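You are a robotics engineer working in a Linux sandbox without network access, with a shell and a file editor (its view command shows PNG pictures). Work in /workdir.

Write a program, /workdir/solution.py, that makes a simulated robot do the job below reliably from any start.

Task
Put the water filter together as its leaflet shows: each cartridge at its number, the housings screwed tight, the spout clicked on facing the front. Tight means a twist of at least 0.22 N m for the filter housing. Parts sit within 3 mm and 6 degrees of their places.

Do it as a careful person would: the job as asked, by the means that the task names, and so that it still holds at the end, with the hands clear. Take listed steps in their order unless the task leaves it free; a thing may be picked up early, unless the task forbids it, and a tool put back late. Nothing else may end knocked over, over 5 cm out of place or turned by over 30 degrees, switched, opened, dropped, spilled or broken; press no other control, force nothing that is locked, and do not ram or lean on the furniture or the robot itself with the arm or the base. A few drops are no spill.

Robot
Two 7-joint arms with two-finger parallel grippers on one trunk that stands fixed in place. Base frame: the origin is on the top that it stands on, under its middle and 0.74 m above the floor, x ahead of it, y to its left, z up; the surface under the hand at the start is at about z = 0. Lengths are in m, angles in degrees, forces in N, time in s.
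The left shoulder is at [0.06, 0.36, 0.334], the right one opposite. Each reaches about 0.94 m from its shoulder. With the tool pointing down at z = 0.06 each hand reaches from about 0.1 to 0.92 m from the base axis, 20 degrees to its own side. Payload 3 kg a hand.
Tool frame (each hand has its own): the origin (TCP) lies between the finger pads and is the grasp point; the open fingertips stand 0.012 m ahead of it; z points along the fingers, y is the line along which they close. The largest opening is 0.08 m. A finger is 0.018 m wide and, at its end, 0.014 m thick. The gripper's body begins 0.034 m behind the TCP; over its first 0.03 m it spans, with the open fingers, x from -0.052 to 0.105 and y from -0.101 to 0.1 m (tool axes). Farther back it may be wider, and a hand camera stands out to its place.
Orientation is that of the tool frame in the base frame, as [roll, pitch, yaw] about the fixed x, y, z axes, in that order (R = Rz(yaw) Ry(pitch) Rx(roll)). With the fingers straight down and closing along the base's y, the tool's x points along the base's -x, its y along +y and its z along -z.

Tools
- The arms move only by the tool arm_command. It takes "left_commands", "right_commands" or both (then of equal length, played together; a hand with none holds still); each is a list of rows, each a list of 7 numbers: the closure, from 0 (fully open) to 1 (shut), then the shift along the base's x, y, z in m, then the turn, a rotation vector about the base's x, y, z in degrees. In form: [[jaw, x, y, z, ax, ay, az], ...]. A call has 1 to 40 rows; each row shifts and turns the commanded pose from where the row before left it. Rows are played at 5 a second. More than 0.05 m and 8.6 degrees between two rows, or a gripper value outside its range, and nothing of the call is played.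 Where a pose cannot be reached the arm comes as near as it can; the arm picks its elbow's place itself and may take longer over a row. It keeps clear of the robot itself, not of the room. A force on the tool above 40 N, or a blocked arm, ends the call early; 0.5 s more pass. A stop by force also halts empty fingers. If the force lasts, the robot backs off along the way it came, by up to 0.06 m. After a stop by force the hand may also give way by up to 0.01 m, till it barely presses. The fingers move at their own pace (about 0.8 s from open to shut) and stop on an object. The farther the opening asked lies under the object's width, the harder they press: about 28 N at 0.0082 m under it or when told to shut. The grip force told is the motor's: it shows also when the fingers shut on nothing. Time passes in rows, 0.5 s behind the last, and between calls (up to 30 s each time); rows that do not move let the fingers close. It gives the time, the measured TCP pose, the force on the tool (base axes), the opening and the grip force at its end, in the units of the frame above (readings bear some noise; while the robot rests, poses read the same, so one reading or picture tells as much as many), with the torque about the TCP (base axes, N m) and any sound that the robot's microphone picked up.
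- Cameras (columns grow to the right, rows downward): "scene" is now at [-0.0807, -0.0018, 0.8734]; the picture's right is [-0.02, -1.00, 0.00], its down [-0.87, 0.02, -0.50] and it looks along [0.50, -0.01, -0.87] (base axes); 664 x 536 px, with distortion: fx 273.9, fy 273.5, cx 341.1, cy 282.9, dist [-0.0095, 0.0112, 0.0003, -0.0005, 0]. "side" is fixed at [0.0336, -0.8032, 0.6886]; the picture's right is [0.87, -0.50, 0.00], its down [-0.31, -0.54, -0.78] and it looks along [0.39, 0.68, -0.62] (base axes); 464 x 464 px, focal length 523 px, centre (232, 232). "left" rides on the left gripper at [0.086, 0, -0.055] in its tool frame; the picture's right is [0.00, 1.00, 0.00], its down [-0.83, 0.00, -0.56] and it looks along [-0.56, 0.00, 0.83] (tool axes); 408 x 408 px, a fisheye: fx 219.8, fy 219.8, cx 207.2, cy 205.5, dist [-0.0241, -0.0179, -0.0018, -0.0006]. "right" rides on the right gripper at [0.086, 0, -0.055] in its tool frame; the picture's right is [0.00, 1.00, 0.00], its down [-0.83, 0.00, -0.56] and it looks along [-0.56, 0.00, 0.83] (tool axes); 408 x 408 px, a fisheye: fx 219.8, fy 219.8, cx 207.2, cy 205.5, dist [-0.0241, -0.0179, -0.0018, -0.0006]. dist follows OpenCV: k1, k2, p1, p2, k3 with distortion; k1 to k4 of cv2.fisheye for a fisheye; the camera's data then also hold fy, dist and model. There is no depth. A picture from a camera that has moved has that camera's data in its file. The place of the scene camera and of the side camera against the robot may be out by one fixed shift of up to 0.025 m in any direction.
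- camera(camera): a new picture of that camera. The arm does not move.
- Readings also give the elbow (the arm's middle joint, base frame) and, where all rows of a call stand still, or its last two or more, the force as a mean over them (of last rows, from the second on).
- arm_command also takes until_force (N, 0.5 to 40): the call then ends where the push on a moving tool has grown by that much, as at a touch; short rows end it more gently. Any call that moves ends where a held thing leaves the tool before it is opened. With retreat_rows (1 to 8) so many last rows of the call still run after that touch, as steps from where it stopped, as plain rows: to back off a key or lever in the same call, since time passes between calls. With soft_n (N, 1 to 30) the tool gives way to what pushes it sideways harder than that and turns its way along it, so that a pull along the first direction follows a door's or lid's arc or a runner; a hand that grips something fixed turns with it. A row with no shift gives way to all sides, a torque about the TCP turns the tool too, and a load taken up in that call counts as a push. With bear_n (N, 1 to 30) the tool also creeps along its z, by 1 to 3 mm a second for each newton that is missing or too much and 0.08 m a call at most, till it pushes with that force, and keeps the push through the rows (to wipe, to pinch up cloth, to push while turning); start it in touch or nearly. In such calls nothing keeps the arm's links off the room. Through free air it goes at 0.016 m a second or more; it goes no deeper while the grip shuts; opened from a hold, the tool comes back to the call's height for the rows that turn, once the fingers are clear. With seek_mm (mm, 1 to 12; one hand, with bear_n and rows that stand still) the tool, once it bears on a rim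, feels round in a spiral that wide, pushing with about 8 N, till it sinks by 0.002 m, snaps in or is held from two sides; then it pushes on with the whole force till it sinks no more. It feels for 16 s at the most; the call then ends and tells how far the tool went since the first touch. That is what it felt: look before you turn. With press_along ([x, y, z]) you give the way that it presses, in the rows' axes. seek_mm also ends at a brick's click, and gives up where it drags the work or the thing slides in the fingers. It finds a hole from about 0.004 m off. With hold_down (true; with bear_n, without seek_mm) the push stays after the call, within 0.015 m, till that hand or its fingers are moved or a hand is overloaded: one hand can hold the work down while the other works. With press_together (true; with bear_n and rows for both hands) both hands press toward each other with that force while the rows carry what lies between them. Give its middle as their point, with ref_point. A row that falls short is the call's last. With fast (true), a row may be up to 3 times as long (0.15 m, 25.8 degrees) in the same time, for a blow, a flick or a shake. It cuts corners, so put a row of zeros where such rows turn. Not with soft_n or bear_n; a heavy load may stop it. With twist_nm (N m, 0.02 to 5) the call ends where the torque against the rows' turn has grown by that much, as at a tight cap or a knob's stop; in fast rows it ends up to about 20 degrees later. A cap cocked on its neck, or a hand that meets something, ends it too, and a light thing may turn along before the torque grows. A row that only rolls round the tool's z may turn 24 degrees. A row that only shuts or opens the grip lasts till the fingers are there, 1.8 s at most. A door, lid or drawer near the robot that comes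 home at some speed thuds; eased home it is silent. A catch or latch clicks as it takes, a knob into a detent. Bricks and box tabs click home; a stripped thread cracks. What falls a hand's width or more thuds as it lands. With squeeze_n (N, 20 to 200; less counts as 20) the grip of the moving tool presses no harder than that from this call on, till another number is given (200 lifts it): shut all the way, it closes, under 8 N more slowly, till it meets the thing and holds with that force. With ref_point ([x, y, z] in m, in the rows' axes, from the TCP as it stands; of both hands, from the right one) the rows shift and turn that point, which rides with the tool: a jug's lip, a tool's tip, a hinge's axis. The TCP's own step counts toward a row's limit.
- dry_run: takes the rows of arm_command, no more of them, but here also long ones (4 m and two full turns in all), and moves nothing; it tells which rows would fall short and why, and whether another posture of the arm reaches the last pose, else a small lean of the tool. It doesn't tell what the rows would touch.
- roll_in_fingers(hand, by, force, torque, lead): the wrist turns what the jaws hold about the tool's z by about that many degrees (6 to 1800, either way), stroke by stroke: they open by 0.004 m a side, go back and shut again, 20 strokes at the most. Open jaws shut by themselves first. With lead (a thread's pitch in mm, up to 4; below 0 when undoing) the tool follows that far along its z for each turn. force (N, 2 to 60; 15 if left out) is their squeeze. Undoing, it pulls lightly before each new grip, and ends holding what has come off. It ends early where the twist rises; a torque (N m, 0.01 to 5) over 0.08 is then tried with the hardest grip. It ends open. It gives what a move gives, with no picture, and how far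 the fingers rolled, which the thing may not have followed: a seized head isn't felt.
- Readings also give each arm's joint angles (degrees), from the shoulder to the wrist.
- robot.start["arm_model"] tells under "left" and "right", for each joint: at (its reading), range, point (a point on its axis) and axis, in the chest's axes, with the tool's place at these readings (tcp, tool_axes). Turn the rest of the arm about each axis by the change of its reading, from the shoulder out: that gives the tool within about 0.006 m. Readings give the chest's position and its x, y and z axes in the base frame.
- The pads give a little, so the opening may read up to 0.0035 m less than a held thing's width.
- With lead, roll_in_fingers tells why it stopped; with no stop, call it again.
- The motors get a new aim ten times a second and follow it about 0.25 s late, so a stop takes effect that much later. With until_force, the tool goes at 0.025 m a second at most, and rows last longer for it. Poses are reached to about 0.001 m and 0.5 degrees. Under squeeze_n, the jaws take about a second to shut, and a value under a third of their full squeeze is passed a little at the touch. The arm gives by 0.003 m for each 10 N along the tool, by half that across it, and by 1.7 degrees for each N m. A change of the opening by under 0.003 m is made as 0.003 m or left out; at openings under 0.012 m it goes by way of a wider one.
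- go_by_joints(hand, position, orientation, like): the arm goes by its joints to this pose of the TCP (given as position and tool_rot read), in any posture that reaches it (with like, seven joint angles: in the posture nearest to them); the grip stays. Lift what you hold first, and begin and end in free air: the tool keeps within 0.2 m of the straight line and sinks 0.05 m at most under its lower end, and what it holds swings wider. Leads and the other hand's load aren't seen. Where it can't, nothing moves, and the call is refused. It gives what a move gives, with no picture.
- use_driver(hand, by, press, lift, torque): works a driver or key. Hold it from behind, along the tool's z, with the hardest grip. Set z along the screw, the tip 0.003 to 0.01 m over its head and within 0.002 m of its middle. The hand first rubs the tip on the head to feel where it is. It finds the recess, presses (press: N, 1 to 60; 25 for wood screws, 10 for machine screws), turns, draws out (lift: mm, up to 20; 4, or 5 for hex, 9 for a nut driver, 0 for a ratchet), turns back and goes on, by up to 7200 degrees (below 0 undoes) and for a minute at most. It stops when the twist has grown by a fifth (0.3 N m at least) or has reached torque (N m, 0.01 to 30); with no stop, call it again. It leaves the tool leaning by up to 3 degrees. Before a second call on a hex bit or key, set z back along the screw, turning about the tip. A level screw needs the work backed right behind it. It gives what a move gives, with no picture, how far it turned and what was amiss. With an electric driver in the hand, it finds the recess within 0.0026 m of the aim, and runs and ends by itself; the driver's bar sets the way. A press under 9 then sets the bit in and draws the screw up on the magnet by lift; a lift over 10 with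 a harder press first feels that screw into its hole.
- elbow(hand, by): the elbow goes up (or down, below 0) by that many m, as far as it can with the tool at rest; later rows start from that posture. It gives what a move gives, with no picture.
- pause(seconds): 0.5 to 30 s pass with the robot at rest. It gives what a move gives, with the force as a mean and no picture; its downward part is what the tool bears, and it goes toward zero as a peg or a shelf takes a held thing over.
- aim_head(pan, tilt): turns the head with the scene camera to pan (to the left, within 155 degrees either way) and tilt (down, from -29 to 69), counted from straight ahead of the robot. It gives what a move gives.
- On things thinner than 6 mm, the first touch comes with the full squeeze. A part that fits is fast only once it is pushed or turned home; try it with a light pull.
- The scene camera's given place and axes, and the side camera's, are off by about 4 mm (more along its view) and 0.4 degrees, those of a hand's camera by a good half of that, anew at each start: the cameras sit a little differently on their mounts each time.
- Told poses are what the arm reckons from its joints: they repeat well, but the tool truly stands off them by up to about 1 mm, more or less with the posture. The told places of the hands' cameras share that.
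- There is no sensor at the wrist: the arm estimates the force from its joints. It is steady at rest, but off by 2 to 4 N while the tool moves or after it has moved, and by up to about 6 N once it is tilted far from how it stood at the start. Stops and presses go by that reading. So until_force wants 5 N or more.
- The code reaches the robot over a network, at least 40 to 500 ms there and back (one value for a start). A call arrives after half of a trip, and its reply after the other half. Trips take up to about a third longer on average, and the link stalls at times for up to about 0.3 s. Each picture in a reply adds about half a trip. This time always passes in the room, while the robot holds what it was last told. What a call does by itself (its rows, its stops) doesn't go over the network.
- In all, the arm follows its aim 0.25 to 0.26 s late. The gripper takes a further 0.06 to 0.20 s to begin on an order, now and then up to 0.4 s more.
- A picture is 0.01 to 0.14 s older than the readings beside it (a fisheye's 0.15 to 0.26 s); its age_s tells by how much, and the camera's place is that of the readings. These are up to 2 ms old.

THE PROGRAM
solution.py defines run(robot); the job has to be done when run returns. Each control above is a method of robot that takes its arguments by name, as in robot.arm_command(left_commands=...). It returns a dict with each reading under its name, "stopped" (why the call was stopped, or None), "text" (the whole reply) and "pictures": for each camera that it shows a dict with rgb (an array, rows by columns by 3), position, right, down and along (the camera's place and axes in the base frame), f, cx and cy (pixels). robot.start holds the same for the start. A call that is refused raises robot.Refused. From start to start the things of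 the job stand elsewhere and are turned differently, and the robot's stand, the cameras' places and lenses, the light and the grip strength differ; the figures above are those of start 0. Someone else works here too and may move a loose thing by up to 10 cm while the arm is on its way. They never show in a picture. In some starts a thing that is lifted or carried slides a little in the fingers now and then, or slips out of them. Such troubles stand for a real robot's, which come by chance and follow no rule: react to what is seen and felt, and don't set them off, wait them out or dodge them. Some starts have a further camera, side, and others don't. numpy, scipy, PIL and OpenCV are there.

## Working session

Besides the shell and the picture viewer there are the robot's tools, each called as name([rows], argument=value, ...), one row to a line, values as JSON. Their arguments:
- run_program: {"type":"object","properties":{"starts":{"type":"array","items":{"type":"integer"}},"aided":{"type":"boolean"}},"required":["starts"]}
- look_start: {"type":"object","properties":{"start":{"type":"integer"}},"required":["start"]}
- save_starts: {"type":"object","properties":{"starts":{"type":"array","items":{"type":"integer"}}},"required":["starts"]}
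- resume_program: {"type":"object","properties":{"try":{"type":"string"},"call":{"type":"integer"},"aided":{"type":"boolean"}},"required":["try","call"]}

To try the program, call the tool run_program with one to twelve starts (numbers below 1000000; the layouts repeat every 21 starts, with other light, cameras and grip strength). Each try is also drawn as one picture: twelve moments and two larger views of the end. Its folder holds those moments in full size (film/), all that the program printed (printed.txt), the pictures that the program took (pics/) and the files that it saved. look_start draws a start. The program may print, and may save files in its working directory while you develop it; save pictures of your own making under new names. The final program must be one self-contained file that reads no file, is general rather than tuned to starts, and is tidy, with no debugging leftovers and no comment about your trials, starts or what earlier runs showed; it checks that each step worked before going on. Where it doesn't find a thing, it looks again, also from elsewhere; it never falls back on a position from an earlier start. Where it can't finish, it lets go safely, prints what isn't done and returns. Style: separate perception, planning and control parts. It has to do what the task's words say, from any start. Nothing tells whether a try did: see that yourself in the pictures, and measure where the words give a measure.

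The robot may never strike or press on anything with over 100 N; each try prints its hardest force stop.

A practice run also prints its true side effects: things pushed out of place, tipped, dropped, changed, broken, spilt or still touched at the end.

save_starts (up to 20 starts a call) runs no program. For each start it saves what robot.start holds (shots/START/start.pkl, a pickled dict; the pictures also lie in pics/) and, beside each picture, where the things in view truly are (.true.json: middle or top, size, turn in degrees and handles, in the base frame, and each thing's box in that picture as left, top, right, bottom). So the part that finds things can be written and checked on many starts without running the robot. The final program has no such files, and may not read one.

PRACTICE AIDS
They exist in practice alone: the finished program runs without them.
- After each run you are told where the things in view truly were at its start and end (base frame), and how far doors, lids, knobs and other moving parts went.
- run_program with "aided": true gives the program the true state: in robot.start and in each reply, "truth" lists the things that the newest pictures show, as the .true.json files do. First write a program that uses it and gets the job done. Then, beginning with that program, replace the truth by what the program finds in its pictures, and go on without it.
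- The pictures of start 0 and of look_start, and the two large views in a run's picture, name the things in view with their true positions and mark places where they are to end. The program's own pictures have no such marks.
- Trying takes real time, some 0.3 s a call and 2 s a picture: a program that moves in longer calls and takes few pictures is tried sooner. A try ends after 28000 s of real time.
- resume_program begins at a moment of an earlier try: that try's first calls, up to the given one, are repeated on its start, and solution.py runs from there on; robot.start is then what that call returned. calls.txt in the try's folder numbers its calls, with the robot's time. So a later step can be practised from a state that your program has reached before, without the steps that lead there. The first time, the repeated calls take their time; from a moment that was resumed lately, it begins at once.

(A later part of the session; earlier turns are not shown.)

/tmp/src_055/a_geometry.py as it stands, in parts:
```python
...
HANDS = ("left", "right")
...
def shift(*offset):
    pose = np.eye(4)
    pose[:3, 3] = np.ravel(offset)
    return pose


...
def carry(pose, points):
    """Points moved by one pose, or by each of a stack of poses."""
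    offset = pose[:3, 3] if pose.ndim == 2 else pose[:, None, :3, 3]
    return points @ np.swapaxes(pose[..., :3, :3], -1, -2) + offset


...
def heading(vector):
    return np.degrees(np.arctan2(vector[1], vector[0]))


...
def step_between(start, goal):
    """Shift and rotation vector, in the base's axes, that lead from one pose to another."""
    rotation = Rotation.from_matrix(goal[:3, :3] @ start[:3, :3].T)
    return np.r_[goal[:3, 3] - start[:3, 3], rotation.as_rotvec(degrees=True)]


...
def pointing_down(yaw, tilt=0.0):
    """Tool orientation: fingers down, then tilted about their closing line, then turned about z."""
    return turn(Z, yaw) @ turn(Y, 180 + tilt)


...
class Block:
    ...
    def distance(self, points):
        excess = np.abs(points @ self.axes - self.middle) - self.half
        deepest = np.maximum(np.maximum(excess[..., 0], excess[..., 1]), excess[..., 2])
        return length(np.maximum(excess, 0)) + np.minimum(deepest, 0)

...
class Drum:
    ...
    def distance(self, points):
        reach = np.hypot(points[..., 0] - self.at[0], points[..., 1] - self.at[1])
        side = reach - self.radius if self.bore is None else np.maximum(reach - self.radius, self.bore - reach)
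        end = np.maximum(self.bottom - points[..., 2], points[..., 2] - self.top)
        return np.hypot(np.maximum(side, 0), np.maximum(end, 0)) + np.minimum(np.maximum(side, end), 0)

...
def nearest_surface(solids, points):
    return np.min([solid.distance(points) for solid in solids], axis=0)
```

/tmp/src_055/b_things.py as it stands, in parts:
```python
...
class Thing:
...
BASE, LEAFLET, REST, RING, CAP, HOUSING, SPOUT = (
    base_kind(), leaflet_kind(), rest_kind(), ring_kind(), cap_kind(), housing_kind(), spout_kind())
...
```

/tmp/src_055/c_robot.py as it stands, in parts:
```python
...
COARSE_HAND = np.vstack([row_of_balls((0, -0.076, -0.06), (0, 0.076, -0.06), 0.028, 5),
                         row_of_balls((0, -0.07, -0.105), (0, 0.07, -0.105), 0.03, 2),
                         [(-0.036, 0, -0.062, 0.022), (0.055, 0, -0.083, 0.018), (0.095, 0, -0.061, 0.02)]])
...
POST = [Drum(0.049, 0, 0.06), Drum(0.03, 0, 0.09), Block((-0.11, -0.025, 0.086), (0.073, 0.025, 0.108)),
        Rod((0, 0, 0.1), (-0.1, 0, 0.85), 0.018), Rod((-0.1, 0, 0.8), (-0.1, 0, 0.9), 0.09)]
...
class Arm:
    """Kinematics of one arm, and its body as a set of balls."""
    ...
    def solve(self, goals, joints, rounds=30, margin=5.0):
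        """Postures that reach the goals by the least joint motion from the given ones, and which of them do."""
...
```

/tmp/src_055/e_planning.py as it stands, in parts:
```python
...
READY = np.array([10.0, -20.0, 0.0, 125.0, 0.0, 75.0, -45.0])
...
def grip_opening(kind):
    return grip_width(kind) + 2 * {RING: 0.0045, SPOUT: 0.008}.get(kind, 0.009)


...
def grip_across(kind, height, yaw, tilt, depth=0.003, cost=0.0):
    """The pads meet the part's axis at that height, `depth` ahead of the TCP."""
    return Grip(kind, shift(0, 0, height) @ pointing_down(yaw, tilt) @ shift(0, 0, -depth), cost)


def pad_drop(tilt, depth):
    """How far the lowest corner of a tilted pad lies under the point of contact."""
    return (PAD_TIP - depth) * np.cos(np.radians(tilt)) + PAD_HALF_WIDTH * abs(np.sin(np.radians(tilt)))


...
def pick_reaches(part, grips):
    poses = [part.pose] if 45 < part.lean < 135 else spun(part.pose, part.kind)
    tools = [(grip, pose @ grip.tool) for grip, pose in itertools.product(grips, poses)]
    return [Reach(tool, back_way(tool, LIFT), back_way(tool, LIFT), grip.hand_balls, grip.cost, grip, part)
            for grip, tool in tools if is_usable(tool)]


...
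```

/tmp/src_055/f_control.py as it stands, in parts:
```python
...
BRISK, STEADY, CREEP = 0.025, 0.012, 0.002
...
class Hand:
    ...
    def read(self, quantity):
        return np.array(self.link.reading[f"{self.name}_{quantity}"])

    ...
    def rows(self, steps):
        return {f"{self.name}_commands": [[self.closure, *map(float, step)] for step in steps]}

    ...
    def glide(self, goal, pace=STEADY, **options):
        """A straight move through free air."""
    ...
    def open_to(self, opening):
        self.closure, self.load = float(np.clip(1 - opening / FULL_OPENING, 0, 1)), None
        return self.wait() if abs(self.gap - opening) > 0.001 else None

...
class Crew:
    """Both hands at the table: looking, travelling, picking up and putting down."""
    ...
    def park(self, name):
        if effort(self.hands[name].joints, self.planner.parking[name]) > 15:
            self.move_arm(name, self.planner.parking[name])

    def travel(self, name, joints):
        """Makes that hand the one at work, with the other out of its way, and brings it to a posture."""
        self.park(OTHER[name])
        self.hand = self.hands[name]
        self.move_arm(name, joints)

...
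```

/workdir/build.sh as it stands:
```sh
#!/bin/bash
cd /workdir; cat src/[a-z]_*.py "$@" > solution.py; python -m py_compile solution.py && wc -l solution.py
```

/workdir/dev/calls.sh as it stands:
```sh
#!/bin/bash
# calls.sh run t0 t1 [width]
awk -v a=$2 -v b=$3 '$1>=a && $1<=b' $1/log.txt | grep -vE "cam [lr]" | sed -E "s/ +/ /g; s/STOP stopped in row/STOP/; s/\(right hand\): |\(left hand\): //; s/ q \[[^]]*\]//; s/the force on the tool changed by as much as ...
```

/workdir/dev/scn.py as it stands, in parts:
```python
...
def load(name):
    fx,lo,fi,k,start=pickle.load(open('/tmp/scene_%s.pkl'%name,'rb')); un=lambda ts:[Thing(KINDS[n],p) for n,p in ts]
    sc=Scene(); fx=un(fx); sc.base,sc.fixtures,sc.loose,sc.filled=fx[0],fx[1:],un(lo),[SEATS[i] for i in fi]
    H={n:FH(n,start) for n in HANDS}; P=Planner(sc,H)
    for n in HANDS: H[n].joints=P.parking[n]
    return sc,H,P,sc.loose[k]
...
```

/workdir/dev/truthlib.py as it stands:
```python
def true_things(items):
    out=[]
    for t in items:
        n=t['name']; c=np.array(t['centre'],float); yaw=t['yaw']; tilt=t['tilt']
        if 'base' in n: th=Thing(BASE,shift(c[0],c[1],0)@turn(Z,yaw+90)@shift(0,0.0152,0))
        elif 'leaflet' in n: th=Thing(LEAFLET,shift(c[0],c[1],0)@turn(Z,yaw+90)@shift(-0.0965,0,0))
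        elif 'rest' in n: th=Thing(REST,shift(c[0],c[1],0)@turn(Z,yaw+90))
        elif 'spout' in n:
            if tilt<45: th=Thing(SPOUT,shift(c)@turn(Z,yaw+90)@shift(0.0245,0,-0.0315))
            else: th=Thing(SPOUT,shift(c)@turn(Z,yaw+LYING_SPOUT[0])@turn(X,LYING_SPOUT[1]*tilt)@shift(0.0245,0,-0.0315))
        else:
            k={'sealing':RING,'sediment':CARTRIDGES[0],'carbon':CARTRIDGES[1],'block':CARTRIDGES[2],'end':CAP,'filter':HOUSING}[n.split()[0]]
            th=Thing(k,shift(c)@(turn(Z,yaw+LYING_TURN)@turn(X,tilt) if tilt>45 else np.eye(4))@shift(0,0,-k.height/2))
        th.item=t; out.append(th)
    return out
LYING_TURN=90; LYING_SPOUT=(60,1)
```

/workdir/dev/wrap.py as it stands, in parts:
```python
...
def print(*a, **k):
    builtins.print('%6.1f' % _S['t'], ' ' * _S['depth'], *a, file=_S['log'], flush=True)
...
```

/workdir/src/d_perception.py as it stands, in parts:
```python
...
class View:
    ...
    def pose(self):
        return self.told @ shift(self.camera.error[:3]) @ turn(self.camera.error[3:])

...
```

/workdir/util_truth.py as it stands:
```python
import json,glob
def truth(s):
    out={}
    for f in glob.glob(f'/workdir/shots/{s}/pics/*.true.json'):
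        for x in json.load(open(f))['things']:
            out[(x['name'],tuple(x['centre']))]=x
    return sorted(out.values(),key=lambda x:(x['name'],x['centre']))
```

```bash
cd /workdir && python - <<'E'
import pickle,re,collections,glob
c=collections.Counter()
for f in glob.glob('runs/*/dry.pkl'):
    d=pickle.load(open(f,'rb')); d=d[0] if isinstance(d,tuple) else d
    for o in d:
        if isinstance(o,dict): c[re.sub(r'-?\d+(\.\d+)?','N',o['text'])[:330]]+=1
for k,v in c.most_common(14): print(v,k)
E
grep -h "!! dry" runs/0{4,5}*/log.txt | cut -c1-260 | head -20; cat dev/wrap.py | head -100
```

```text
336 left hand would fall short: row N (row N: the arm would meet the other arm; short by N m and N degrees; no clear posture reaches the last pose from here)
239 right hand would fall short: row N (row N: the arm would meet the robot's body; short by N m and N degrees; no clear posture reaches the last pose from here)
234 left hand would fall short: row N (row N: the arm would meet the robot's body; short by N m and N degrees; no clear posture reaches the last pose from here)
224 right hand would fall short: row N (row N: joint N, N at its end (N is at the shoulder); short by N m and N degrees; no clear posture reaches the last pose from here)
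184 right hand would fall short: row N (row N: the arm would meet the robot's body; short by N m and N degrees; no clear posture reaches the last pose from here; it does with the tool turned by [N, N, N] degrees about the base axes)
145 every row is in reach
110 left hand would fall short: row N (row N: the arm would meet the robot's body; short by N m and N degrees; no clear posture reaches the last pose from here; it does with the tool turned by [N, N, N] degrees about the base axes)
51 right hand would fall short: row N (row N: joint N at its end (N is at the shoulder); short by N m and N degrees; no clear posture reaches the last pose from here)
35 left hand would fall short: row N (row N: the arm would meet the other arm; short by N m and N degrees; no clear posture reaches the last pose from here; it does with the tool turned by [N, N, N] degrees about the base axes)
26 right hand would fall short: row N (row N: joint N, N at its end (N is at the shoulder); short by N m and N degrees; no clear posture reaches the last pose from here; it does with the tool turned by [N, N, N] degrees about the base axes)
26 right hand would fall short: row N (row N: joint N, N at its end (N is at the shoulder); short by N m and N degrees; another posture of the arm reaches the last pose)
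22 right hand would fall short: row N (row N: the arm would meet the robot's body; short by N m and N degrees; another posture of the arm reaches the last pose)
22 left hand would fall short: row N (row N: the arm would meet the other arm; short by N m and N degrees; another posture of the arm reaches the last pose)
20 left hand would fall short: row N (row N: joint N, N at its end (N is at the shoulder); short by N m and N degrees; no clear posture reaches the last pose from here)
1869.6    !! dry right hand would fall short: row 1 (row 1: the arm would meet the robot's body; short by 0.124 m and 0.0 degrees; another posture of the arm reaches the last pose)
3273.6    !! dry left hand would fall short: row 1 (row 1: the arm would meet the robot's body; short by 0.054 m and 0.0 degrees; another posture of the arm reaches the last pose)
 893.2    !! dry left hand would fall short: row 1 (row 1: the arm would meet the robot's body; short by 0.124 m and 0.0 degrees; another posture of the arm reaches the last pose)
1071.1    !! dry right hand would fall short: row 1 (row 1: the arm would meet the robot's body; short by 0.084 m and 0.0 degrees; another posture of the arm reaches the last pose)
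2344.2    !! dry right hand would fall short: row 1 (row 1: the arm would meet the robot's body; short by 0.016 m and 0.0 degrees; no clear posture reaches the last pose from here; it does with the tool turned by [-10.0, -11.0, -2.0] degrees about the base axe
2456.1    !! dry right hand would fall short: row 1 (row 1: the arm would meet the robot's body; short by 0.016 m and 0.0 degrees; no clear posture reaches the last pose from here; it does with the tool turned by [-10.0, -11.0, -2.0] degrees about the base axe
1629.9    !! dry right hand would fall short: row 1 (row 1: the arm would meet the robot's body; short by 0.102 m and 0.0 degrees; another posture of the arm reaches the last pose)
 485.6    !! dry right hand would fall short: row 1 (row 1: the arm would meet the robot's body; short by 0.01 m and 0.0 degrees; no clear posture reaches the last pose from here; it does with the tool turned by [-3.0, -11.0, 9.0] degrees about the base axes)
1074.2    !! dry right hand would fall short: row 1 (row 1: the arm would meet the robot's body; short by 0.007 m and 0.0 degrees; no clear posture reaches the last pose from here; it does with the tool turned by [-3.0, -10.0, 11.0] degrees about the base axes


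# ---------------------------------------------------------------- development wrapper
import pickle, time, builtins, traceback, sys
np.set_printoptions(precision=1, suppress=True, linewidth=200)
_S = dict(t=0.0, truth={}, depth=0, log=None, record=[])
def print(*a, **k):
    builtins.print('%6.1f' % _S['t'], ' ' * _S['depth'], *a, file=_S['log'], flush=True)
_NAMES = {'ring': 'sealing', 'cartridge 1': 'sediment', 'cartridge 2': 'carbon', 'cartridge 3': 'block', 'cap': 'end cap', 'housing': 'housing', 'spout': 'spout', 'base': 'base', 'rest': 'rest', 'leaflet': 'leaflet'}
def _centre(t):
    if t.kind is SPOUT: return carry(t.pose, np.array([-0.0245, 0, 0.0315]))
    if t.kind is BASE: return carry(t.pose, np.array([0, -0.0152, 0.03]))
    return t.middle
def _vs(t):
    c = [x for x in _S['truth'] if _NAMES[t.kind.name] in x['name']]
    s = '%s at %s lean %.1f' % (t.kind.name, _centre(t) * 1e3, t.lean) + ('' if t.kind.symmetric else ' yaw %.1f' % heading(t.pose[:2, 0]))
    if not c: return s
    x = min(c, key=lambda x: length(np.array(x['centre']) - _centre(t)))
    return s + ' | err %s true tilt %s' % ((_centre(t) - x['centre']) * 1e3, x['tilt']) + ('' if t.kind.symmetric else ' yaw %s' % ((x['yaw'] + 270) % 360 - 180))
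class _Recorder:
    def __init__(s, robot):
        s._r = robot; s.Refused = robot.Refused; s.start = {k: v for k, v in robot.start.items() if k != 'truth'}
        _S['truth'] = robot.start.get('truth') or []; _S['record'].append(('start', None, robot.start))
    def __getattr__(s, name):
        def call(**k):
            try: rep = getattr(s._r, name)(**k)
            except s.Refused as e:
                _S['record'].append((name, k, str(e))); print('!! refused', name, e); raise
            _S['record'].append((name, k, rep)); _S['t'] = rep.get('time_s', _S['t'])
            if rep.get('truth'): _S['truth'] = rep['truth']
            h = k.get('hand') or k.get('camera') or ('left' if 'left_commands' in k else 'right')
            ex = {a: v for a, v in rep.items() if not a.startswith(('stop', 'left_', 'right_', 'chest', 'head', 'left j', 'right j')) and a not in ('text', 'truth', 'pictures', 'time_s', 'arm_model') and v is not None}
            if name == 'dry_run':
                if 'every row is in reach' not in rep['text']: print('!! dry', rep['text'][:300])
            elif name == 'camera': print('. #%d cam' % (len(_S['record']) - 1), h[0])
            else:
                rows = k.get(h + '_commands'); opts = {a: v for a, v in k.items() if a not in ('hand', 'position', 'like', 'orientation', h + '_commands')}
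                d = '' if rows is None else '%d x %s' % (len(rows), np.sum(rows, 0)[1:] * [1e3, 1e3, 1e3, 1, 1, 1])
                print('. #%d' % (len(_S['record']) - 1), name[:3], h[0], d, opts or '', '->', np.array(rep[h + '_position']) * 1e3, np.array(rep[h + '_tool_rot']), 'F', np.array(rep[h + '_ft_force']), 'Mz', rep[h + '_moment'][2], 'gap %.1f' % (rep[h + '_finger_gap'] * 1e3), rep[h + '_grip_force'], ('STOP ' + rep['stopped'][:110]) if rep['stopped'] else '', ex or '')
            return {a: v for a, v in rep.items() if a != 'truth'}
        return call
def _short(a):
    if isinstance(a, Seat): return a.name
    if isinstance(a, Thing): return _vs(a)
    if isinstance(a, Reach): return '<%s %s tilt %.0f yaw %.0f cost %.0f q %s>' % (a.hand, a.tool[:3, 3] * 1e3, angle_between(-a.tool[:3, 2], Z) * np.sign(a.tool[2, 0] + 1e-9), heading(-a.tool[:2, 0]), a.cost, None if a.joints is None else a.joints.round())
    if isinstance(a, tuple): return ' '.join(_short(x) for x in a)
    if isinstance(a, (str, bool, int, float, np.integer)): return str(a)
    return ''
def _trace(cls, name, after=None):
    f = getattr(cls, name)
    def g(self, *a, **k):
        t0 = time.process_time()
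        if not after: print('>', name, _short(a[:1] if name in ('smooth', 'press') else a))
        _S['depth'] += 1; _S['stack'].append(name + ' ' + (a[0].name if a and isinstance(a[0], Seat) else a[0].part.kind.name if a and isinstance(a[0], Reach) and a[0].part else ''))
        try: r = f(self, *a, **k)
        finally: _S['depth'] -= 1; _S['stack'].pop()
        if after: print('=', name, after(self, a, r), '(%.1fs)' % (time.process_time() - t0))
        return r
    setattr(cls, name, g)
for _c, _ns in ((Assembly, 'complete insert lower secure smooth screw finish'), (Crew, 'survey pick_up set_down recover')):
    for _n in _ns.split(): _trace(_c, _n)
for _n in ('next_pick', 'next_place', 'screwing'): _trace(Planner, _n, lambda s, a, r: _short(r))
_trace(Scene, 'find_parts', lambda s, a, r: '\n' + '\n'.join('          ' + _vs(t) for t in [s.base] + s.fixtures + s.loose))
_trace(Assembly, 'gauge', lambda s, a, r: '%.1f' % (r * 1e3))
_trace(Scene, 'calibrate', lambda s, a, r: str(a[0].error * [1e3, 1e3, 1e3, 10, 10, 10]))
_trace(Scene, 'track', lambda s, a, r: _vs(a[0]))
_trace(Scene, 'track_base', lambda s, a, r: _vs(s.base))
_trace(Scene, 'inspect', lambda s, a, r: 'None' if r is None else 'off %s ' % ((r.middle - r.kind.middle) * 1e3) + _vs(Thing(r.kind, s.place_of(a[0]) @ r.pose)))
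_trace(Crew, 'check_load', lambda s, a, r: 'in tool %s %s ' % (s.hand.load.middle * 1e3, np.degrees(s.hand.load.pose[:2, 2])) + _vs(s.hand.carried))
_S['looks'] = []; _S['stack'] = []
_look = Crew.look
def _look2(s, ignored=()):
    v = _look(s, ignored); pack = lambda ts: [(t.kind.name, t.pose.copy()) for t in ts]
    _S['looks'].append(dict(index=len(_S['record']) - 1, hand=s.hand.name, tool=s.hand.pose, body=np.vstack([h.body() for h in s.hands.values()] + [POST_BALLS, *map(load_balls, ignored)]),
        error=s.cameras[s.hand.name].error.copy(), base=pack([s.scene.base] if s.scene.base else []), fixtures=pack(s.scene.fixtures), loose=pack(s.scene.loose), held=pack(s.held()),
        filled=[SEATS.index(x) for x in s.scene.filled], stack=list(_S['stack']), survey=s.surveys, readings={k: v for k, v in s.link.reading.items() if k.startswith(HANDS)}))
    return v
Crew.look = _look2
_carry_out = Assembly.carry_out
def _carry_out2(s):
    try: _carry_out(s)
    except Setback: raise
    except Exception: print(traceback.format_exc()); raise
Assembly.carry_out = _carry_out2
_run = run
def run(robot):
    _S['log'] = _S['log'] or open('log.txt', 'w')
    try: _run(_Recorder(robot))
    except BaseException: print(traceback.format_exc())
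    finally:
        if _S['log'] is not sys.stdout: pickle.dump((_S['record'], _S['looks']), open('record.pkl', 'wb'))
```

```bash
cd /workdir && cat > dev/e30.py <<'E'


def run(robot):
    import pickle
    crew = Crew(robot); out = []
    for hand in crew.hands.values():
        hand.glide(shift(0, 0, max(0.38 - hand.pose[2, 3], 0)) @ hand.pose, BRISK); hand.open_to(grip_opening(CAP))
    for name in HANDS: crew.park(name)
    ped = crew.hands['right'].arm.pedestal
    for name in ('right', 'left'):
        hand = crew.hands[name]
        crew.travel(name, hand.arm.solve(shift(0.25, -0.15, 0.25) @ pointing_down(0 if name == 'right' else -45), READY)[0][0])
        for xy in ((0.044, -0.223), (0.054, -0.239), (0.13, -0.26)):
            part = Thing(CAP, shift(*xy, 0))
            for tilt in (-28, -22, -15, 0, 15, 28, 38, 48, 56):
                g = grip_across(CAP, 0.0025 + pad_drop(tilt, 0.0065), 0, tilt, 0.0065)
                for r in pick_reaches(part, [g]):
                    b = carry(r.tool, r.hand_balls[:, :3])
                    if (nearest_surface([ped] + POST, b) - r.hand_balls[:, 3]).min() < 0.004: continue
                    t = robot.dry_run(**hand.rows([step_between(hand.pose, r.tool)]))['text']
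                    out.append((name, xy, tilt, round(heading(-r.tool[:2, 0])), r.tool, t))
    pickle.dump((out, {k: v for k, v in robot.start.items() if k != 'pictures'}), open('dry2.pkl', 'wb'))
E
./build.sh dev/e30.py
```

```text
2471 solution.py
```

run_program(starts=[66], aided=true)

```text
start 66: the program ran to its end; ended at 49 s after 191 calls; force stops 0; side effects: none; picture: runs/056_start66/film.png
truly, at the start (base frame, m): sealing ring middle [0.269, 0.235, 0.021], turned -93.0 degrees; sediment cartridge middle [0.413, 0.331, 0.048], turned 11.0 degrees; end cap middle [0.044, -0.223, 0.007], turned 152.0 degrees; sealing ring middle [0.341, 0.231, 0.021], turned -93.0 degrees; carbon cartridge middle [0.302, 0.325, 0.048], turned -59.0 degrees; end cap middle [0.123, -0.11, 0.007], turned -20.0 degrees; sealing ring middle [0.413, 0.227, 0.021], turned -93.0 degrees; block cartridge middle [0.288, 0.446, 0.048], turned -33.0 degrees; end cap middle [0.4, -0.336, 0.007], turned -166.0 degrees; filter housing middle [0.227, -0.272, 0.026], turned 55.0 degrees; filter housing middle [0.346, -0.267, 0.052], turned -94.0 degrees; filter housing middle [0.448, -0.231, 0.026], turned -147.0 degrees; filter spout middle [0.403, -0.076, 0.031], turned 172.0 degrees; filter leaflet middle [0.578, 0.09, 0.133], turned -86.0 degrees; seal rest middle [0.341, 0.231, 0.009], turned -93.0 degrees
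truly, at the end (base frame, m): sealing ring middle [0.269, 0.235, 0.021], turned -93.0 degrees; sediment cartridge middle [0.413, 0.331, 0.048], turned 11.0 degrees; end cap middle [0.044, -0.223, 0.007], turned 152.0 degrees; sealing ring middle [0.341, 0.231, 0.021], turned -93.0 degrees; carbon cartridge middle [0.302, 0.325, 0.048], turned -59.0 degrees; end cap middle [0.123, -0.11, 0.007], turned -20.0 degrees; sealing ring middle [0.413, 0.227, 0.021], turned -93.0 degrees; block cartridge middle [0.288, 0.446, 0.048], turned -33.0 degrees; end cap middle [0.4, -0.336, 0.007], turned -166.0 degrees; filter housing middle [0.227, -0.272, 0.026], turned 55.0 degrees; filter housing middle [0.346, -0.267, 0.052], turned -94.0 degrees; filter housing middle [0.448, -0.231, 0.026], turned -147.0 degrees; filter spout middle [0.403, -0.076, 0.031], turned 172.0 degrees; water filter base middle [0.27, 0.007, 0.03], turned -90.0 degrees; filter leaflet middle [0.578, 0.09, 0.133], turned -86.0 degrees
```

```bash
cd /workdir && cat > dev/q85.py <<'E'
exec(open('/workdir/dev/offline.py').read())
out,start=pickle.load(open('runs/056_start66/dry2.pkl','rb'))
arms={h:Arm(h,start) for h in HANDS}; ped=arms['right'].pedestal
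import collections
T=collections.defaultdict(list)
for name,xy,tilt,yaw,tool,t in out:
    ok='every row' in t or 'another posture' in t
    g=lambda B:(ped.distance(carry(tool,B[:,:3]))-B[:,3]).min()*1e3
    T[name,xy,tilt].append('%d%s(%.0f/%.0f)'%(yaw,'+' if ok else '-',g(COARSE_HAND[:8]),g(COARSE_HAND[8:])))
for k,v in T.items(): print(k,' '.join(v))
E
python dev/q85.py; cat runs/056_start66/printed.txt | tail
```

```text
('right', (0.044, -0.223), -28) -135-(23/105) -120+(40/114) -105+(40/121) -90-(40/123) -75-(40/124) -60+(31/119)
('right', (0.044, -0.223), -22) -135-(17/102) -120+(34/111) -105+(33/118) -90+(32/120) -75+(32/120) -60-(26/115)
('right', (0.044, -0.223), -15) -135-(9/98) -120-(26/106) -105-(24/112) -90-(23/114) -75-(22/115) -60-(19/110)
('right', (0.044, -0.223), 0) -120-(9/91)
('right', (0.044, -0.223), 28) 45-(23/20) 60-(41/10) 120-(31/6)
('right', (0.044, -0.223), 38) 45-(32/32) 60-(48/26) 75-(59/22) 90-(66/20) 105-(59/19) 120-(38/22) 135-(16/28)
('right', (0.044, -0.223), 48) 45+(39/45) 60+(54/42) 75+(65/41) 90+(72/40) 105-(65/40) 120+(44/40) 135-(21/42)
('right', (0.054, -0.239), -28) -120-(23/102) -105-(23/106) -90-(23/108) -75-(23/107)
('right', (0.054, -0.239), -22) -120-(17/98) -105-(16/103) -90-(15/104) -75-(16/103)
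('right', (0.054, -0.239), -15) -120-(9/93) -105-(7/97) -90-(6/99) -75-(6/98)
('right', (0.054, -0.239), 38) 60-(36/10) 75-(47/5)
('right', (0.054, -0.239), 48) 60-(43/26) 75-(53/24) 90-(56/23) 105-(49/23)
('right', (0.13, -0.26), -28) 180-(12/102) -165-(32/116) -150-(35/124) -135-(35/126) -120-(35/122) -105-(34/113) -90-(22/101)
('right', (0.13, -0.26), -22) -165-(26/111) -150-(27/119) -135-(26/121) -120-(27/118) -105-(27/109) -90-(16/98)
('right', (0.13, -0.26), -15) -165-(19/105) -150-(17/111) -135-(17/113) -120-(18/111) -105-(19/103) -90-(9/92)
('right', (0.13, -0.26), 28) 0-(12/15)
('right', (0.13, -0.26), 38) 0-(20/22) 15-(41/14) 30-(57/8) 45-(66/7) 60-(55/8) 75-(46/11) 90-(30/17) 105-(10/24)
('right', (0.13, -0.26), 48) 0-(28/31) 15-(49/29) 30-(65/28) 45-(74/27) 60-(62/28) 75-(52/29) 90-(36/31) 105-(17/34)
('left', (0.044, -0.223), -28) -135-(23/105) -120+(40/114) -105+(40/121) -90+(40/123) -75+(40/124) -60+(31/119)
('left', (0.044, -0.223), -22) -135-(17/102) -120+(34/111) -105+(33/118) -90+(32/120) -75+(32/120) -60-(26/115)
('left', (0.044, -0.223), -15) -135-(9/98) -120-(26/106) -105-(24/112) -90-(23/114) -75-(22/115) -60-(19/110)
('left', (0.044, -0.223), 0) -120-(9/91)
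('left', (0.044, -0.223), 28) 45-(23/20) 60-(41/10) 120-(31/6)
('left', (0.044, -0.223), 38) 45-(32/32) 60-(48/26) 75-(59/22) 90-(66/20) 105-(59/19) 120-(38/22) 135-(16/28)
('left', (0.044, -0.223), 48) 45+(39/45) 60+(54/42) 75+(65/41) 90+(72/40) 105-(65/40) 120+(44/40) 135-(21/42)
('left', (0.054, -0.239), -28) -120-(23/102) -105-(23/106) -90-(23/108) -75-(23/107)
('left', (0.054, -0.239), -22) -120-(17/98) -105-(16/103) -90-(15/104) -75-(16/103)
('left', (0.054, -0.239), -15) -120-(9/93) -105-(7/97) -90-(6/99) -75-(6/98)
('left', (0.054, -0.239), 38) 60-(36/10) 75-(47/5)
('left', (0.054, -0.239), 48) 60-(43/26) 75-(53/24) 90-(56/23) 105-(49/23)
('left', (0.13, -0.26), -28) 180-(12/102) -165-(32/116) -150-(35/124) -135-(35/126) -120-(35/122) -105-(34/113) -90-(22/101)
('left', (0.13, -0.26), -22) -165-(26/111) -150-(27/119) -135-(26/121) -120-(27/118) -105-(27/109) -90-(16/98)
('left', (0.13, -0.26), -15) -165-(19/105) -150-(17/111) -135-(17/113) -120-(18/111) -105-(19/103) -90-(9/92)
('left', (0.13, -0.26), 28) 0-(12/15)
('left', (0.13, -0.26), 38) 0-(20/22) 15-(41/14) 30-(57/8) 45-(66/7) 60-(55/8) 75-(46/11) 90-(30/17) 105-(10/24)
('left', (0.13, -0.26), 48) 0-(28/31) 15-(49/29) 30-(65/28) 45-(74/27) 60-(62/28) 75-(52/29) 90-(36/31) 105-(17/34)
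```

```bash
cd /workdir && dev/calls.sh runs/055_start65 806 850 420; python - <<'E'
import pickle
rec,_=pickle.load(open('/workdir/runs/055_start65/record.pkl','rb'))
for i in (479,480,481): print(rec[i][2]['text'][:700]); print()
E
grep -h "seek_mm" runs/04[6-9]*/log.txt runs/05*/log.txt | cut -c1-250 | sed 's/{.bear_n[^}]*}//' | head -40
```

```text
 806.4 . #466 arm l 9 x [-7.4 -8.1 -40. 0.4 -0. -0.1] {until_force: 9} -> [242.2 -272.4 91.3] [-179.9 14.9 45.1] F [1. 0.8 2.6] Mz 0.13 gap 70.0 0.0 
 807.3 . #467 arm l 1 x [-0.8 0.1 -0.3 -0.1 0. -0.1] {until_force: 12} -> [240.9 -272.4 91.4] [-179.9 14.9 45.1] F [1.1 0.1 1.4] Mz 0.11 gap 70.0 0.1 
 808.9 . #468 arm l 1 x [0] {squeeze_n: 40} -> [241. -272.4 91.4] [-179.9 14.9 45.1] F [1.2 -0.1 1.6] Mz 0.11 gap 51.3 37.9 
 811.6 . #469 arm l 10 x [28.4 28.4 150] -> [268.6 -243.9 240.6] [-179.8 14.9 45.1] F [0.4 2. -0.2] Mz 0.08 gap 51.3 38.3 
 811.6 = check_load in tool [9.9 0.5 37.3] [-14.7 -0.2] housing at [268.8 -244.2 202.1] lean 0.1 | err [-0.2 -0.2 0.1] tt 0 (0.2s)
 811.6 = next_place <left [268.9 22.7 133.5] tilt -15 yaw -135 cost 96> True (0.1s)
 811.6 > insert housing 2 <left [268.9 22.7 133.5] tilt -15 yaw -135 cost 96>
 814.4 . #471 go_ l -> [269. 23.2 260.2] [-179.8 14.9 44.8] F [-2.3 -0.5 0.2] Mz 0.08 gap 51.1 38.1 
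 814.4 = check_load in tool [9.2 0.5 37.5] [-14.7 -0.1] housing at [268.7 22.4 221.7] lean 0.1 | err [0.7 -0.6 0.7] tt 0 (0.2s)
 814.4 = track_base base at [271.2 6.2 30.] lean 0.0 yaw -0.1 | err [1.2 -0.8 0.] tt 0 yaw 0.0 (0.1s)
 816.1 . #474 arm l 1 x [2.5 -1. -10.6 -0.1 -0.1 0.] -> [271.7 21.4 250.1] [-179.8 14.9 44.8] F [0.1 0.2 -0.6] Mz 0.1 gap 51.1 37.7 
 816.1 = check_load in tool [10.1 0.1 37.4] [-14.7 -0.] housing at [271.8 21.5 211.4] lean 0.2 | err [0.8 -0.5 0.4] tt 0 (0.1s)
 816.1 = track_base base at [271.7 6.7 30.] lean 0.0 yaw 0.0 | err [1.7 -0.3 0.] tt 0 yaw 0.0 (0.1s)
 818.1 . #476 arm l 4 x [-0.1 0.5 -16.4 -0.1 -0.1 0.] -> [271.5 22.5 233.5] [-179.8 14.8 44.7] F [1.1 0.2 0.] Mz 0.12 gap 51.1 38.3 
 819.1 . #477 arm l 1 x [0. -0.5 0.2 -0.1 -0.1 0.1] {until_force: 12} -> [271.4 21.4 233.4] [-179.8 14.8 44.7] F [1.1 -0.8 1.6] Mz 0.13 gap 51.1 37.9 
 819.1 > lower housing 2
 820.6 . #478 arm l 4 x [0. 0. -6.7 0] {until_force: 9} -> [271.5 21.2 226.7] [-179.8 14.9 44.7] F [1.7 1.6 0.2] Mz 0.09 gap 51.1 37.7 
 822.4 . #479 arm l 16 x [0. 0. -76. 0] {until_force: 12} -> [272. 21.4 212.] [179.8 14.9 44.9] F [0. 0.3 0.5] Mz 0.0 gap 51.1 38.4 STOP 6 force
 827.5 . #480 arm l 5 x [0] {bear_n: 12, seek_mm: 4, press_along: [0, 0, -1]} -> [279.2 22.6 147.4] [179.2 12.7 45.1] F [-0.1 6.6 2.9] Mz 0.03 gap 51.5 38.1 STOP 5 the force on the tool passed its limit at 62 N (the readings are from after the {the left tool went since the first touch: [0.0075, 0.0014, -0.0643]}
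 828.9 . #481 arm l 5 x [0. 0. -9.8 0] {until_force: 9} -> [279.2 23. 147.6] [179.4 12.3 45.2] F [0.7 4.1 3.8] Mz 0.0 gap 51.5 37.9 STOP 3 force
 831.4 . #482 arm l 3 x [0] -> [279.1 22.9 147.6] [179.4 11.8 45.1] F [0.5 -0.6 0.6] Mz 0.09 gap 70.2 0.0 
 832.7 . #483 arm l 3 x [9.8 10.9 70] -> [289.7 31.5 217.3] [178.7 13.6 45.1] F [0. -0.1 -0.2] Mz 0.06 gap 70.2 0.1 
 832.7 > secure housing 2
 832.7 > screw housing 2
 832.7 = screwing <left [271.7 21.9 127.] tilt 0 yaw 30 cost 193> 255 (0.3s)
 838.3 . #484 go_ l -> [272.2 22.2 216.6] [-180. -0.1 -150.] F [2.1 0. 1.8] Mz 0.02 gap 70.2 0.1 
 839.6 . #486 arm l 1 x [0] -> [272.1 22.3 217.3] [-180. -0.1 -150.1] F [1. 0.2 0.4] Mz -0.01 gap 63.2 0.2 
 841.1 . #487 arm l 4 x [-0.4 -0.4 -45.3 0. -0.1 0.1] -> [271.1 21.9 171.7] [-180. -0.1 -150.1] F [1.7 -0.1 2.4] Mz 0.12 gap 63.2 0.0 
 841.1 housing 2: the base is not where it was
 841.1 > recover 
 841.1 > survey 
 845.4 . #489 go_ l -> [271.3 62. 229.9] [179.8 -0.3 90.2] F [1.8 1.3 -0.4] Mz 0.15 gap 63.2 0.0 
 848.1 . #491 go_ l -> [236.5 41.6 230.4] [179.9 0.1 150.] F [1. 0.2 1.8] Mz 0.02 gap 63.2 0.1 
time_s: 822.4
left_position: [0.272, 0.0214, 0.212]
left_tool_rot: [179.8, 14.9, 44.9]
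left_ft_force: [0.0, 0.3, 0.5]
left_moment: [-0.04, -0.02, 0.0]
left_finger_gap: 0.0511
left_grip_force: 38.4
left_joint angles: [45.8, -14.9, 8.9, 155.3, 27.0, 39.9, -101.5]
left_elbow: [0.0491, 0.3528, 0.66]
right_position: [0.4596, -0.4198, 0.3601]
right_tool_rot: [-179.9, -22.0, 180.0]
right_ft_force: [0.3, -0.2, -2.4]
right_moment: [0.26, 0.09, -0.04]
right_finger_gap: 0.0
right_grip_force: 29.6
right_joint angles: [-4.4, -12.3, -2.5, 125.4, -3.1, 88.6, -6.1]
right_elbow: [0.0729, -0.365, 0.6601]
left joints allow a turn about the tool's z of: [110.0, -240.0]
chest position: [0.0, -0.0, 0.3339]
chest 

time_s: 827.5
left_position: [0.2792, 0.0226, 0.1474]
left_tool_rot: [179.2, 12.7, 45.1]
left_ft_force: [-0.1, 6.6, 2.9]
left_mean force: [0.46, 0.6, 1.72]
left_moment: [0.37, -0.1, 0.03]
left_finger_gap: 0.0515
left_grip_force: 38.1
left_joint angles: [46.8, -4.1, 9.3, 156.4, 29.3, 27.3, -104.7]
left_elbow: [0.0911, 0.3079, 0.6551]
right_position: [0.4596, -0.4199, 0.36]
right_tool_rot: [-179.9, -22.0, 180.0]
right_ft_force: [-0.6, 0.4, -1.0]
right_mean force: [0.22, -0.18, -2.22]
right_moment: [0.15, -0.03, -0.08]
right_finger_gap: 0.0
right_grip_force: 30.1
right_joint angles: [-4.4, -12.3, -2.5, 125.5, -3.2, 88.6, -6.1]
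right_elbow: [0.0729, -0.365, 0.6601]
left joints allow a turn about

time_s: 828.9
left_position: [0.2792, 0.023, 0.1476]
left_tool_rot: [179.4, 12.3, 45.2]
left_ft_force: [0.7, 4.1, 3.8]
left_moment: [0.47, -0.01, 0.0]
left_finger_gap: 0.0515
left_grip_force: 37.9
left_joint angles: [46.7, -4.1, 9.4, 156.3, 28.1, 27.5, -103.7]
left_elbow: [0.09, 0.3079, 0.655]
right_position: [0.4596, -0.4198, 0.36]
right_tool_rot: [-179.9, -22.0, 180.0]
right_ft_force: [-0.7, 0.2, -1.1]
right_moment: [0.17, -0.04, -0.09]
right_finger_gap: 0.0
right_grip_force: 29.3
right_joint angles: [-4.4, -12.3, -2.5, 125.4, -3.1, 88.6, -6.1]
right_elbow: [0.0729, -0.365, 0.6601]
left joints allow a turn about the tool's z of: [100.0, -220.0]
chest position: [0.0, -0.0, 0.3339]
chest axe

 351.1     . #226 arm l 5 x [0. 0. 0. 0. 0. 0.]  -> [271.2 -69.4 120.2] [179.4 -26.1 165.1] F [1.2 1.5 2.1] Mz 0.28 gap 33.2 36.3 STOP stopped in row 5 (left hand): it sank and bears again, or is
1285.4     . #627 arm r 5 x [0. 0. 0. 0. 0. 0.]  -> [272.4 -69.5 138.2] [178.4  54.7 -38.2] F [-0.2 -0.7 -0.1] Mz 0.42 gap 51.0 42.5 STOP stopped in row 5 (right hand): it sank and bears again, o
 684.5     . #352 arm l 5 x [0. 0. 0. 0. 0. 0.]  -> [269.5 159.2 115.2] [179.6 -67.   90.7] F [-1.8  1.2  1.6] Mz 0.0 gap 32.4 40.0 STOP stopped in row 5 (left hand): it sank and bears again, or 
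1226.2     . #588 arm r 5 x [0. 0. 0. 0. 0. 0.]  -> [273.7 155.5 140.3] [-179.8    1.8  -75.5] F [-1.7  4.6  7.1] Mz -0.08 gap 38.6 35.7  {'the right tool went since the first touch': [0.0037, -0
1937.6     . #883 arm r 5 x [0. 0. 0. 0. 0. 0.]  -> [268.4 161.7 143.3] [179.7   0.4 -44.9] F [-5.8 -6.1  9.6] Mz -0.04 gap 51.8 39.8  {'the right tool went since the first touch': [-0.0017, -0.0
2808.9     . #1271 arm l 5 x [0. 0. 0. 0. 0. 0.]  -> [264.4 -84.9  75.6] [179.7  46.8 -86.4] F [-2.6  0.6  1.6] Mz -0.12 gap 20.9 36.8 STOP stopped in row 5 (left hand): it sank and bears again, 
2068.8     . #1043 arm r 5 x [0. 0. 0. 0. 0. 0.]  -> [320.6 -19.7 147.7] [-179.1   62.9  -50.2] F [-0.6  1.1 -2.7] Mz -0.15 gap 50.9 42.0  
 671.0     . #343 arm r 5 x [0. 0. 0. 0. 0. 0.]  -> [374.1 108.1 125.1] [-178.5  -70.7  122.6] F [ 1.5  1.2 -3. ] Mz 0.8 gap 32.6 29.2 STOP stopped in row 5 (right hand): it sank and bears again,
1256.0     . #589 arm r 5 x [0. 0. 0. 0. 0. 0.]  -> [374.3 112.9 141.2] [ 179.2  -13.  -164.1] F [ 1.  -2.3 -1.5] Mz 0.13 gap 38.7 28.3 STOP stopped in row 5 (right hand): it sank and bears again
2436.9     . #1118 arm r 5 x [0. 0. 0. 0. 0. 0.]  -> [326.5 107.6 149.3] [-179.5   -0.6   14.6] F [0.4 1.5 0.6] Mz 0.15 gap 52.1 32.4 STOP stopped in row 5 (right hand): it sank and bears again, 
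3213.6     . #1450 arm r 5 x [0. 0. 0. 0. 0. 0.]  -> [324.1 -74.2 223.4] [-179.5  -58.6  131.3] F [0.3 0.1 8.5] Mz -0.02 gap 50.6 32.4  {'the right tool went since the first touch': [0.0007, 0.00
3231.6     . #1452 arm r 5 x [0. 0. 0. 0. 0. 0.]  -> [325.5 -74.2 223.1] [180.  -58.6 131.4] F [-0.3  2.1  8. ] Mz -0.04 gap 50.6 33.0  {'the right tool went since the first touch': [0.0004, 0.0,
3249.8     . #1454 arm r 5 x [0. 0. 0. 0. 0. 0.]  -> [326.8 -74.  221.2] [-179.8  -58.7  131.4] F [ 1.3 -0.6  7.5] Mz 0.02 gap 50.6 33.1  {'the right tool went since the first touch': [0.0005, 0.
2899.0     . #1102 arm l 5 x [0. 0. 0. 0. 0. 0.]  -> [270.1 109.4 151.6] [179.4 -28.6 135.2] F [ 3.1  3.  10.1] Mz 0.07 gap 51.0 27.8  {'the left tool went since the first touch': [-0.0016, -0.00
3645.3     . #1451 arm r 5 x [0. 0. 0. 0. 0. 0.]  -> [273.7 -72.1 145.7] [179.9  62.9 -44.6] F [-2.5  1.2 -0.5] Mz 0.01 gap 51.0 28.4  
2298.9     . #1073 arm r 5 x [0. 0. 0. 0. 0. 0.]  -> [ 321.7 -133.3   82.4] [179.2 -24.3 150. ] F [2.5 1.7 2.2] Mz -0.21 gap 21.9 37.3 STOP stopped in row 5 (right hand): it sank and bears again,
3946.4     . #1526 arm r 5 x [0. 0. 0. 0. 0. 0.]  -> [271.4 -84.2  81.3] [179.8 -40.9 135.4] F [-2.   2.1  1.3] Mz -0.01 gap 21.1 26.9 STOP stopped in row 5 (right hand): it sank and bears again,
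 371.6     . #237 arm l 5 x [0. 0. 0. 0. 0. 0.]  -> [322.1  69.8 119.9] [180.  -47.9 149.2] F [-0.7  0.5 -1.3] Mz 0.3 gap 32.8 31.2 STOP stopped in row 5 (left hand): it sank and bears again, or 
1089.4     . #611 arm r 5 x [0. 0. 0. 0. 0. 0.]  -> [318.8 -83.4  76.2] [-179.6  -45.2  112.1] F [-0.2  1.3 -0.1] Mz 0.01 gap 21.2 31.0 STOP stopped in row 5 (right hand): it sank and bears again
1027.1     . #594 arm r 5 x [0. 0. 0. 0. 0. 0.]  -> [ 370.7 -132.4   83. ] [180.  -25.5 150.5] F [ 0.3 -0.3  1.5] Mz 0.11 gap 22.1 31.5 STOP stopped in row 5 (right hand): it sank and bears again
 417.7     . #240 arm l 5 x [0. 0. 0. 0. 0. 0.]  -> [319.1 -70.1 120.3] [ 178.4  -26.2 -179.7] F [-0.2  0.5  0.8] Mz 0.01 gap 33.7 40.3 STOP stopped in row 5 (left hand): it sank and bears again,
1499.2     . #765 arm r 5 x [0. 0. 0. 0. 0. 0.]  -> [ 310.5 -128.5   89.3] [179.5 -24.4 145.2] F [-0.9  1.   1.5] Mz -0.05 gap 22.0 39.6 STOP stopped in row 5 (right hand): it sank and bears agai
 445.5     . #225 arm l 5 x [0. 0. 0. 0. 0. 0.]  -> [270.1  21.1 127.8] [-179.7  -45.6  133.5] F [ 0.6  1.4 -0.1] Mz 0.2 gap 33.1 40.5 STOP stopped in row 5 (left hand): it sank and bears again, 
1376.2     . #666 arm r 5 x [0. 0. 0. 0. 0. 0.]  -> [ 269.2 -134.6   82.7] [-179.8  -41.1  149.3] F [2.6 1.4 1.5] Mz 0.22 gap 21.1 39.9 STOP stopped in row 5 (right hand): it sank and bears again
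 450.6     . #316 arm r 5 x [0. 0. 0. 0. 0. 0.]  -> [372.3  70.5 144. ] [179.5   1.  -74.3] F [ 3.4 -0.6  0.4] Mz -0.21 gap 38.6 26.8 STOP stopped in row 5 (right hand): it sank and bears again, 
 677.2     . #356 arm r 5 x [0. 0. 0. 0. 0. 0.]  -> [276.8 -65.2 143.9] [ 179.8  -38.5 -134.3] F [-5.   6.3  9.3] Mz 0.09 gap 38.6 38.2  {'the right tool went since the first touch': [0.0044, -0.
 866.5     . #477 arm r 5 x [0. 0. 0. 0. 0. 0.]  -> [ 327.4 -168.1  141.4] [-177.8  -57.1  157.6] F [-2.1 -2.2  1.8] Mz 0.06 gap 38.7 29.7 STOP stopped in row 5 (right hand): it sank and bears ag
1521.6     . #789 arm r 5 x [0. 0. 0. 0. 0. 0.]  -> [ 322.3 -234.4   75.5] [-179.7  -45.2  118.4] F [-1.5 -1.4  5.4] Mz 0.0 gap 21.5 29.4 STOP stopped in row 5 (right hand): it sank and bears aga
 263.4     . #173 arm l 5 x [0. 0. 0. 0. 0. 0.]  -> [270.2 113.1 122.6] [-179.2  -26.9  134.8] F [-0.1  0.5 -3.3] Mz 0.16 gap 32.8 40.4 STOP stopped in row 5 (left hand): it sank and bears again,
 219.8     . #125 arm r 5 x [0. 0. 0. 0. 0. 0.]  -> [368.8 -65.1 139.8] [-179.9    1.1 -106.4] F [-1.8 -5.6 11.7] Mz -0.08 gap 39.0 31.2  {'the right tool went since the first touch': [-0.0008, 0
 276.7     . #155 arm r 5 x [0. 0. 0. 0. 0. 0.]  -> [370.4 -67.8 148.2] [-179.6   -0.2 -104.8] F [-1.1 -1.  -0.5] Mz -0.08 gap 51.2 30.9  
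1059.8     . #599 arm r 5 x [0. 0. 0. 0. 0. 0.]  -> [ 370.3 -228.    91.4] [-179.7  -24.7  148.9] F [0.3 1.9 1.7] Mz 0.08 gap 21.7 44.0 STOP stopped in row 5 (right hand): it sank and bears again
 314.1     . #198 arm l 5 x [0. 0. 0. 0. 0. 0.]  -> [322.4 120.7 119.2] [179.8 -46.4 147.5] F [1.5 2.2 2.6] Mz 0.22 gap 33.6 23.2 STOP stopped in row 5 (left hand): it sank and bears again, or is
 424.3     . #251 arm l 5 x [0. 0. 0. 0. 0. 0.]  -> [270.2 111.2 140.4] [179.9 -14.7  90.3] F [-0.6 -0.8  8.9] Mz 0.16 gap 39.1 38.0  {'the left tool went since the first touch': [0.0, -0.0031, -
 597.2     . #349 arm r 5 x [0. 0. 0. 0. 0. 0.]  -> [269.5 112.5 143.4] [179.7  -0.2 -45.2] F [-8.7  0.8  6.4] Mz -0.22 gap 50.9 37.0  {'the right tool went since the first touch': [-0.0004, 0.0,
 827.5     . #480 arm l 5 x [0. 0. 0. 0. 0. 0.]  -> [279.2  22.6 147.4] [179.2  12.7  45.1] F [-0.1  6.6  2.9] Mz 0.03 gap 51.5 38.1 STOP stopped in row 5 (left hand): the force on the tool passe
 671.4     . #427 arm l 5 x [0. 0. 0. 0. 0. 0.]  -> [320.3  21.5 142.4] [179.8  15.3  44.9] F [1.  1.3 2.6] Mz -0.09 gap 51.5 41.6 STOP stopped in row 5 (left hand): it sank and bears again, or i
1032.9     . #608 arm r 5 x [0. 0. 0. 0. 0. 0.]  -> [ 321.6 -138.8   75.4] [179.8  59.2 -83.6] F [-2.   1.4  4.8] Mz 0.17 gap 20.7 42.3 STOP stopped in row 5 (right hand): it sank and bears again
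 249.4     . #154 arm l 5 x [0. 0. 0. 0. 0. 0.]  -> [273.9  55.5 119.4] [178.7 -28.  134.2] F [-0.6  0.   2.2] Mz 0.05 gap 32.8 31.1 STOP stopped in row 5 (left hand): it sank and bears again, or
 391.6     . #252 arm r 5 x [0. 0. 0. 0. 0. 0.]  -> [273.5  61.4 142.1] [ 179.4  -13.5 -121.3] F [ 0.  -0.5  1.9] Mz 0.04 gap 38.6 30.8 STOP stopped in row 5 (right hand): it sank and bears again
```

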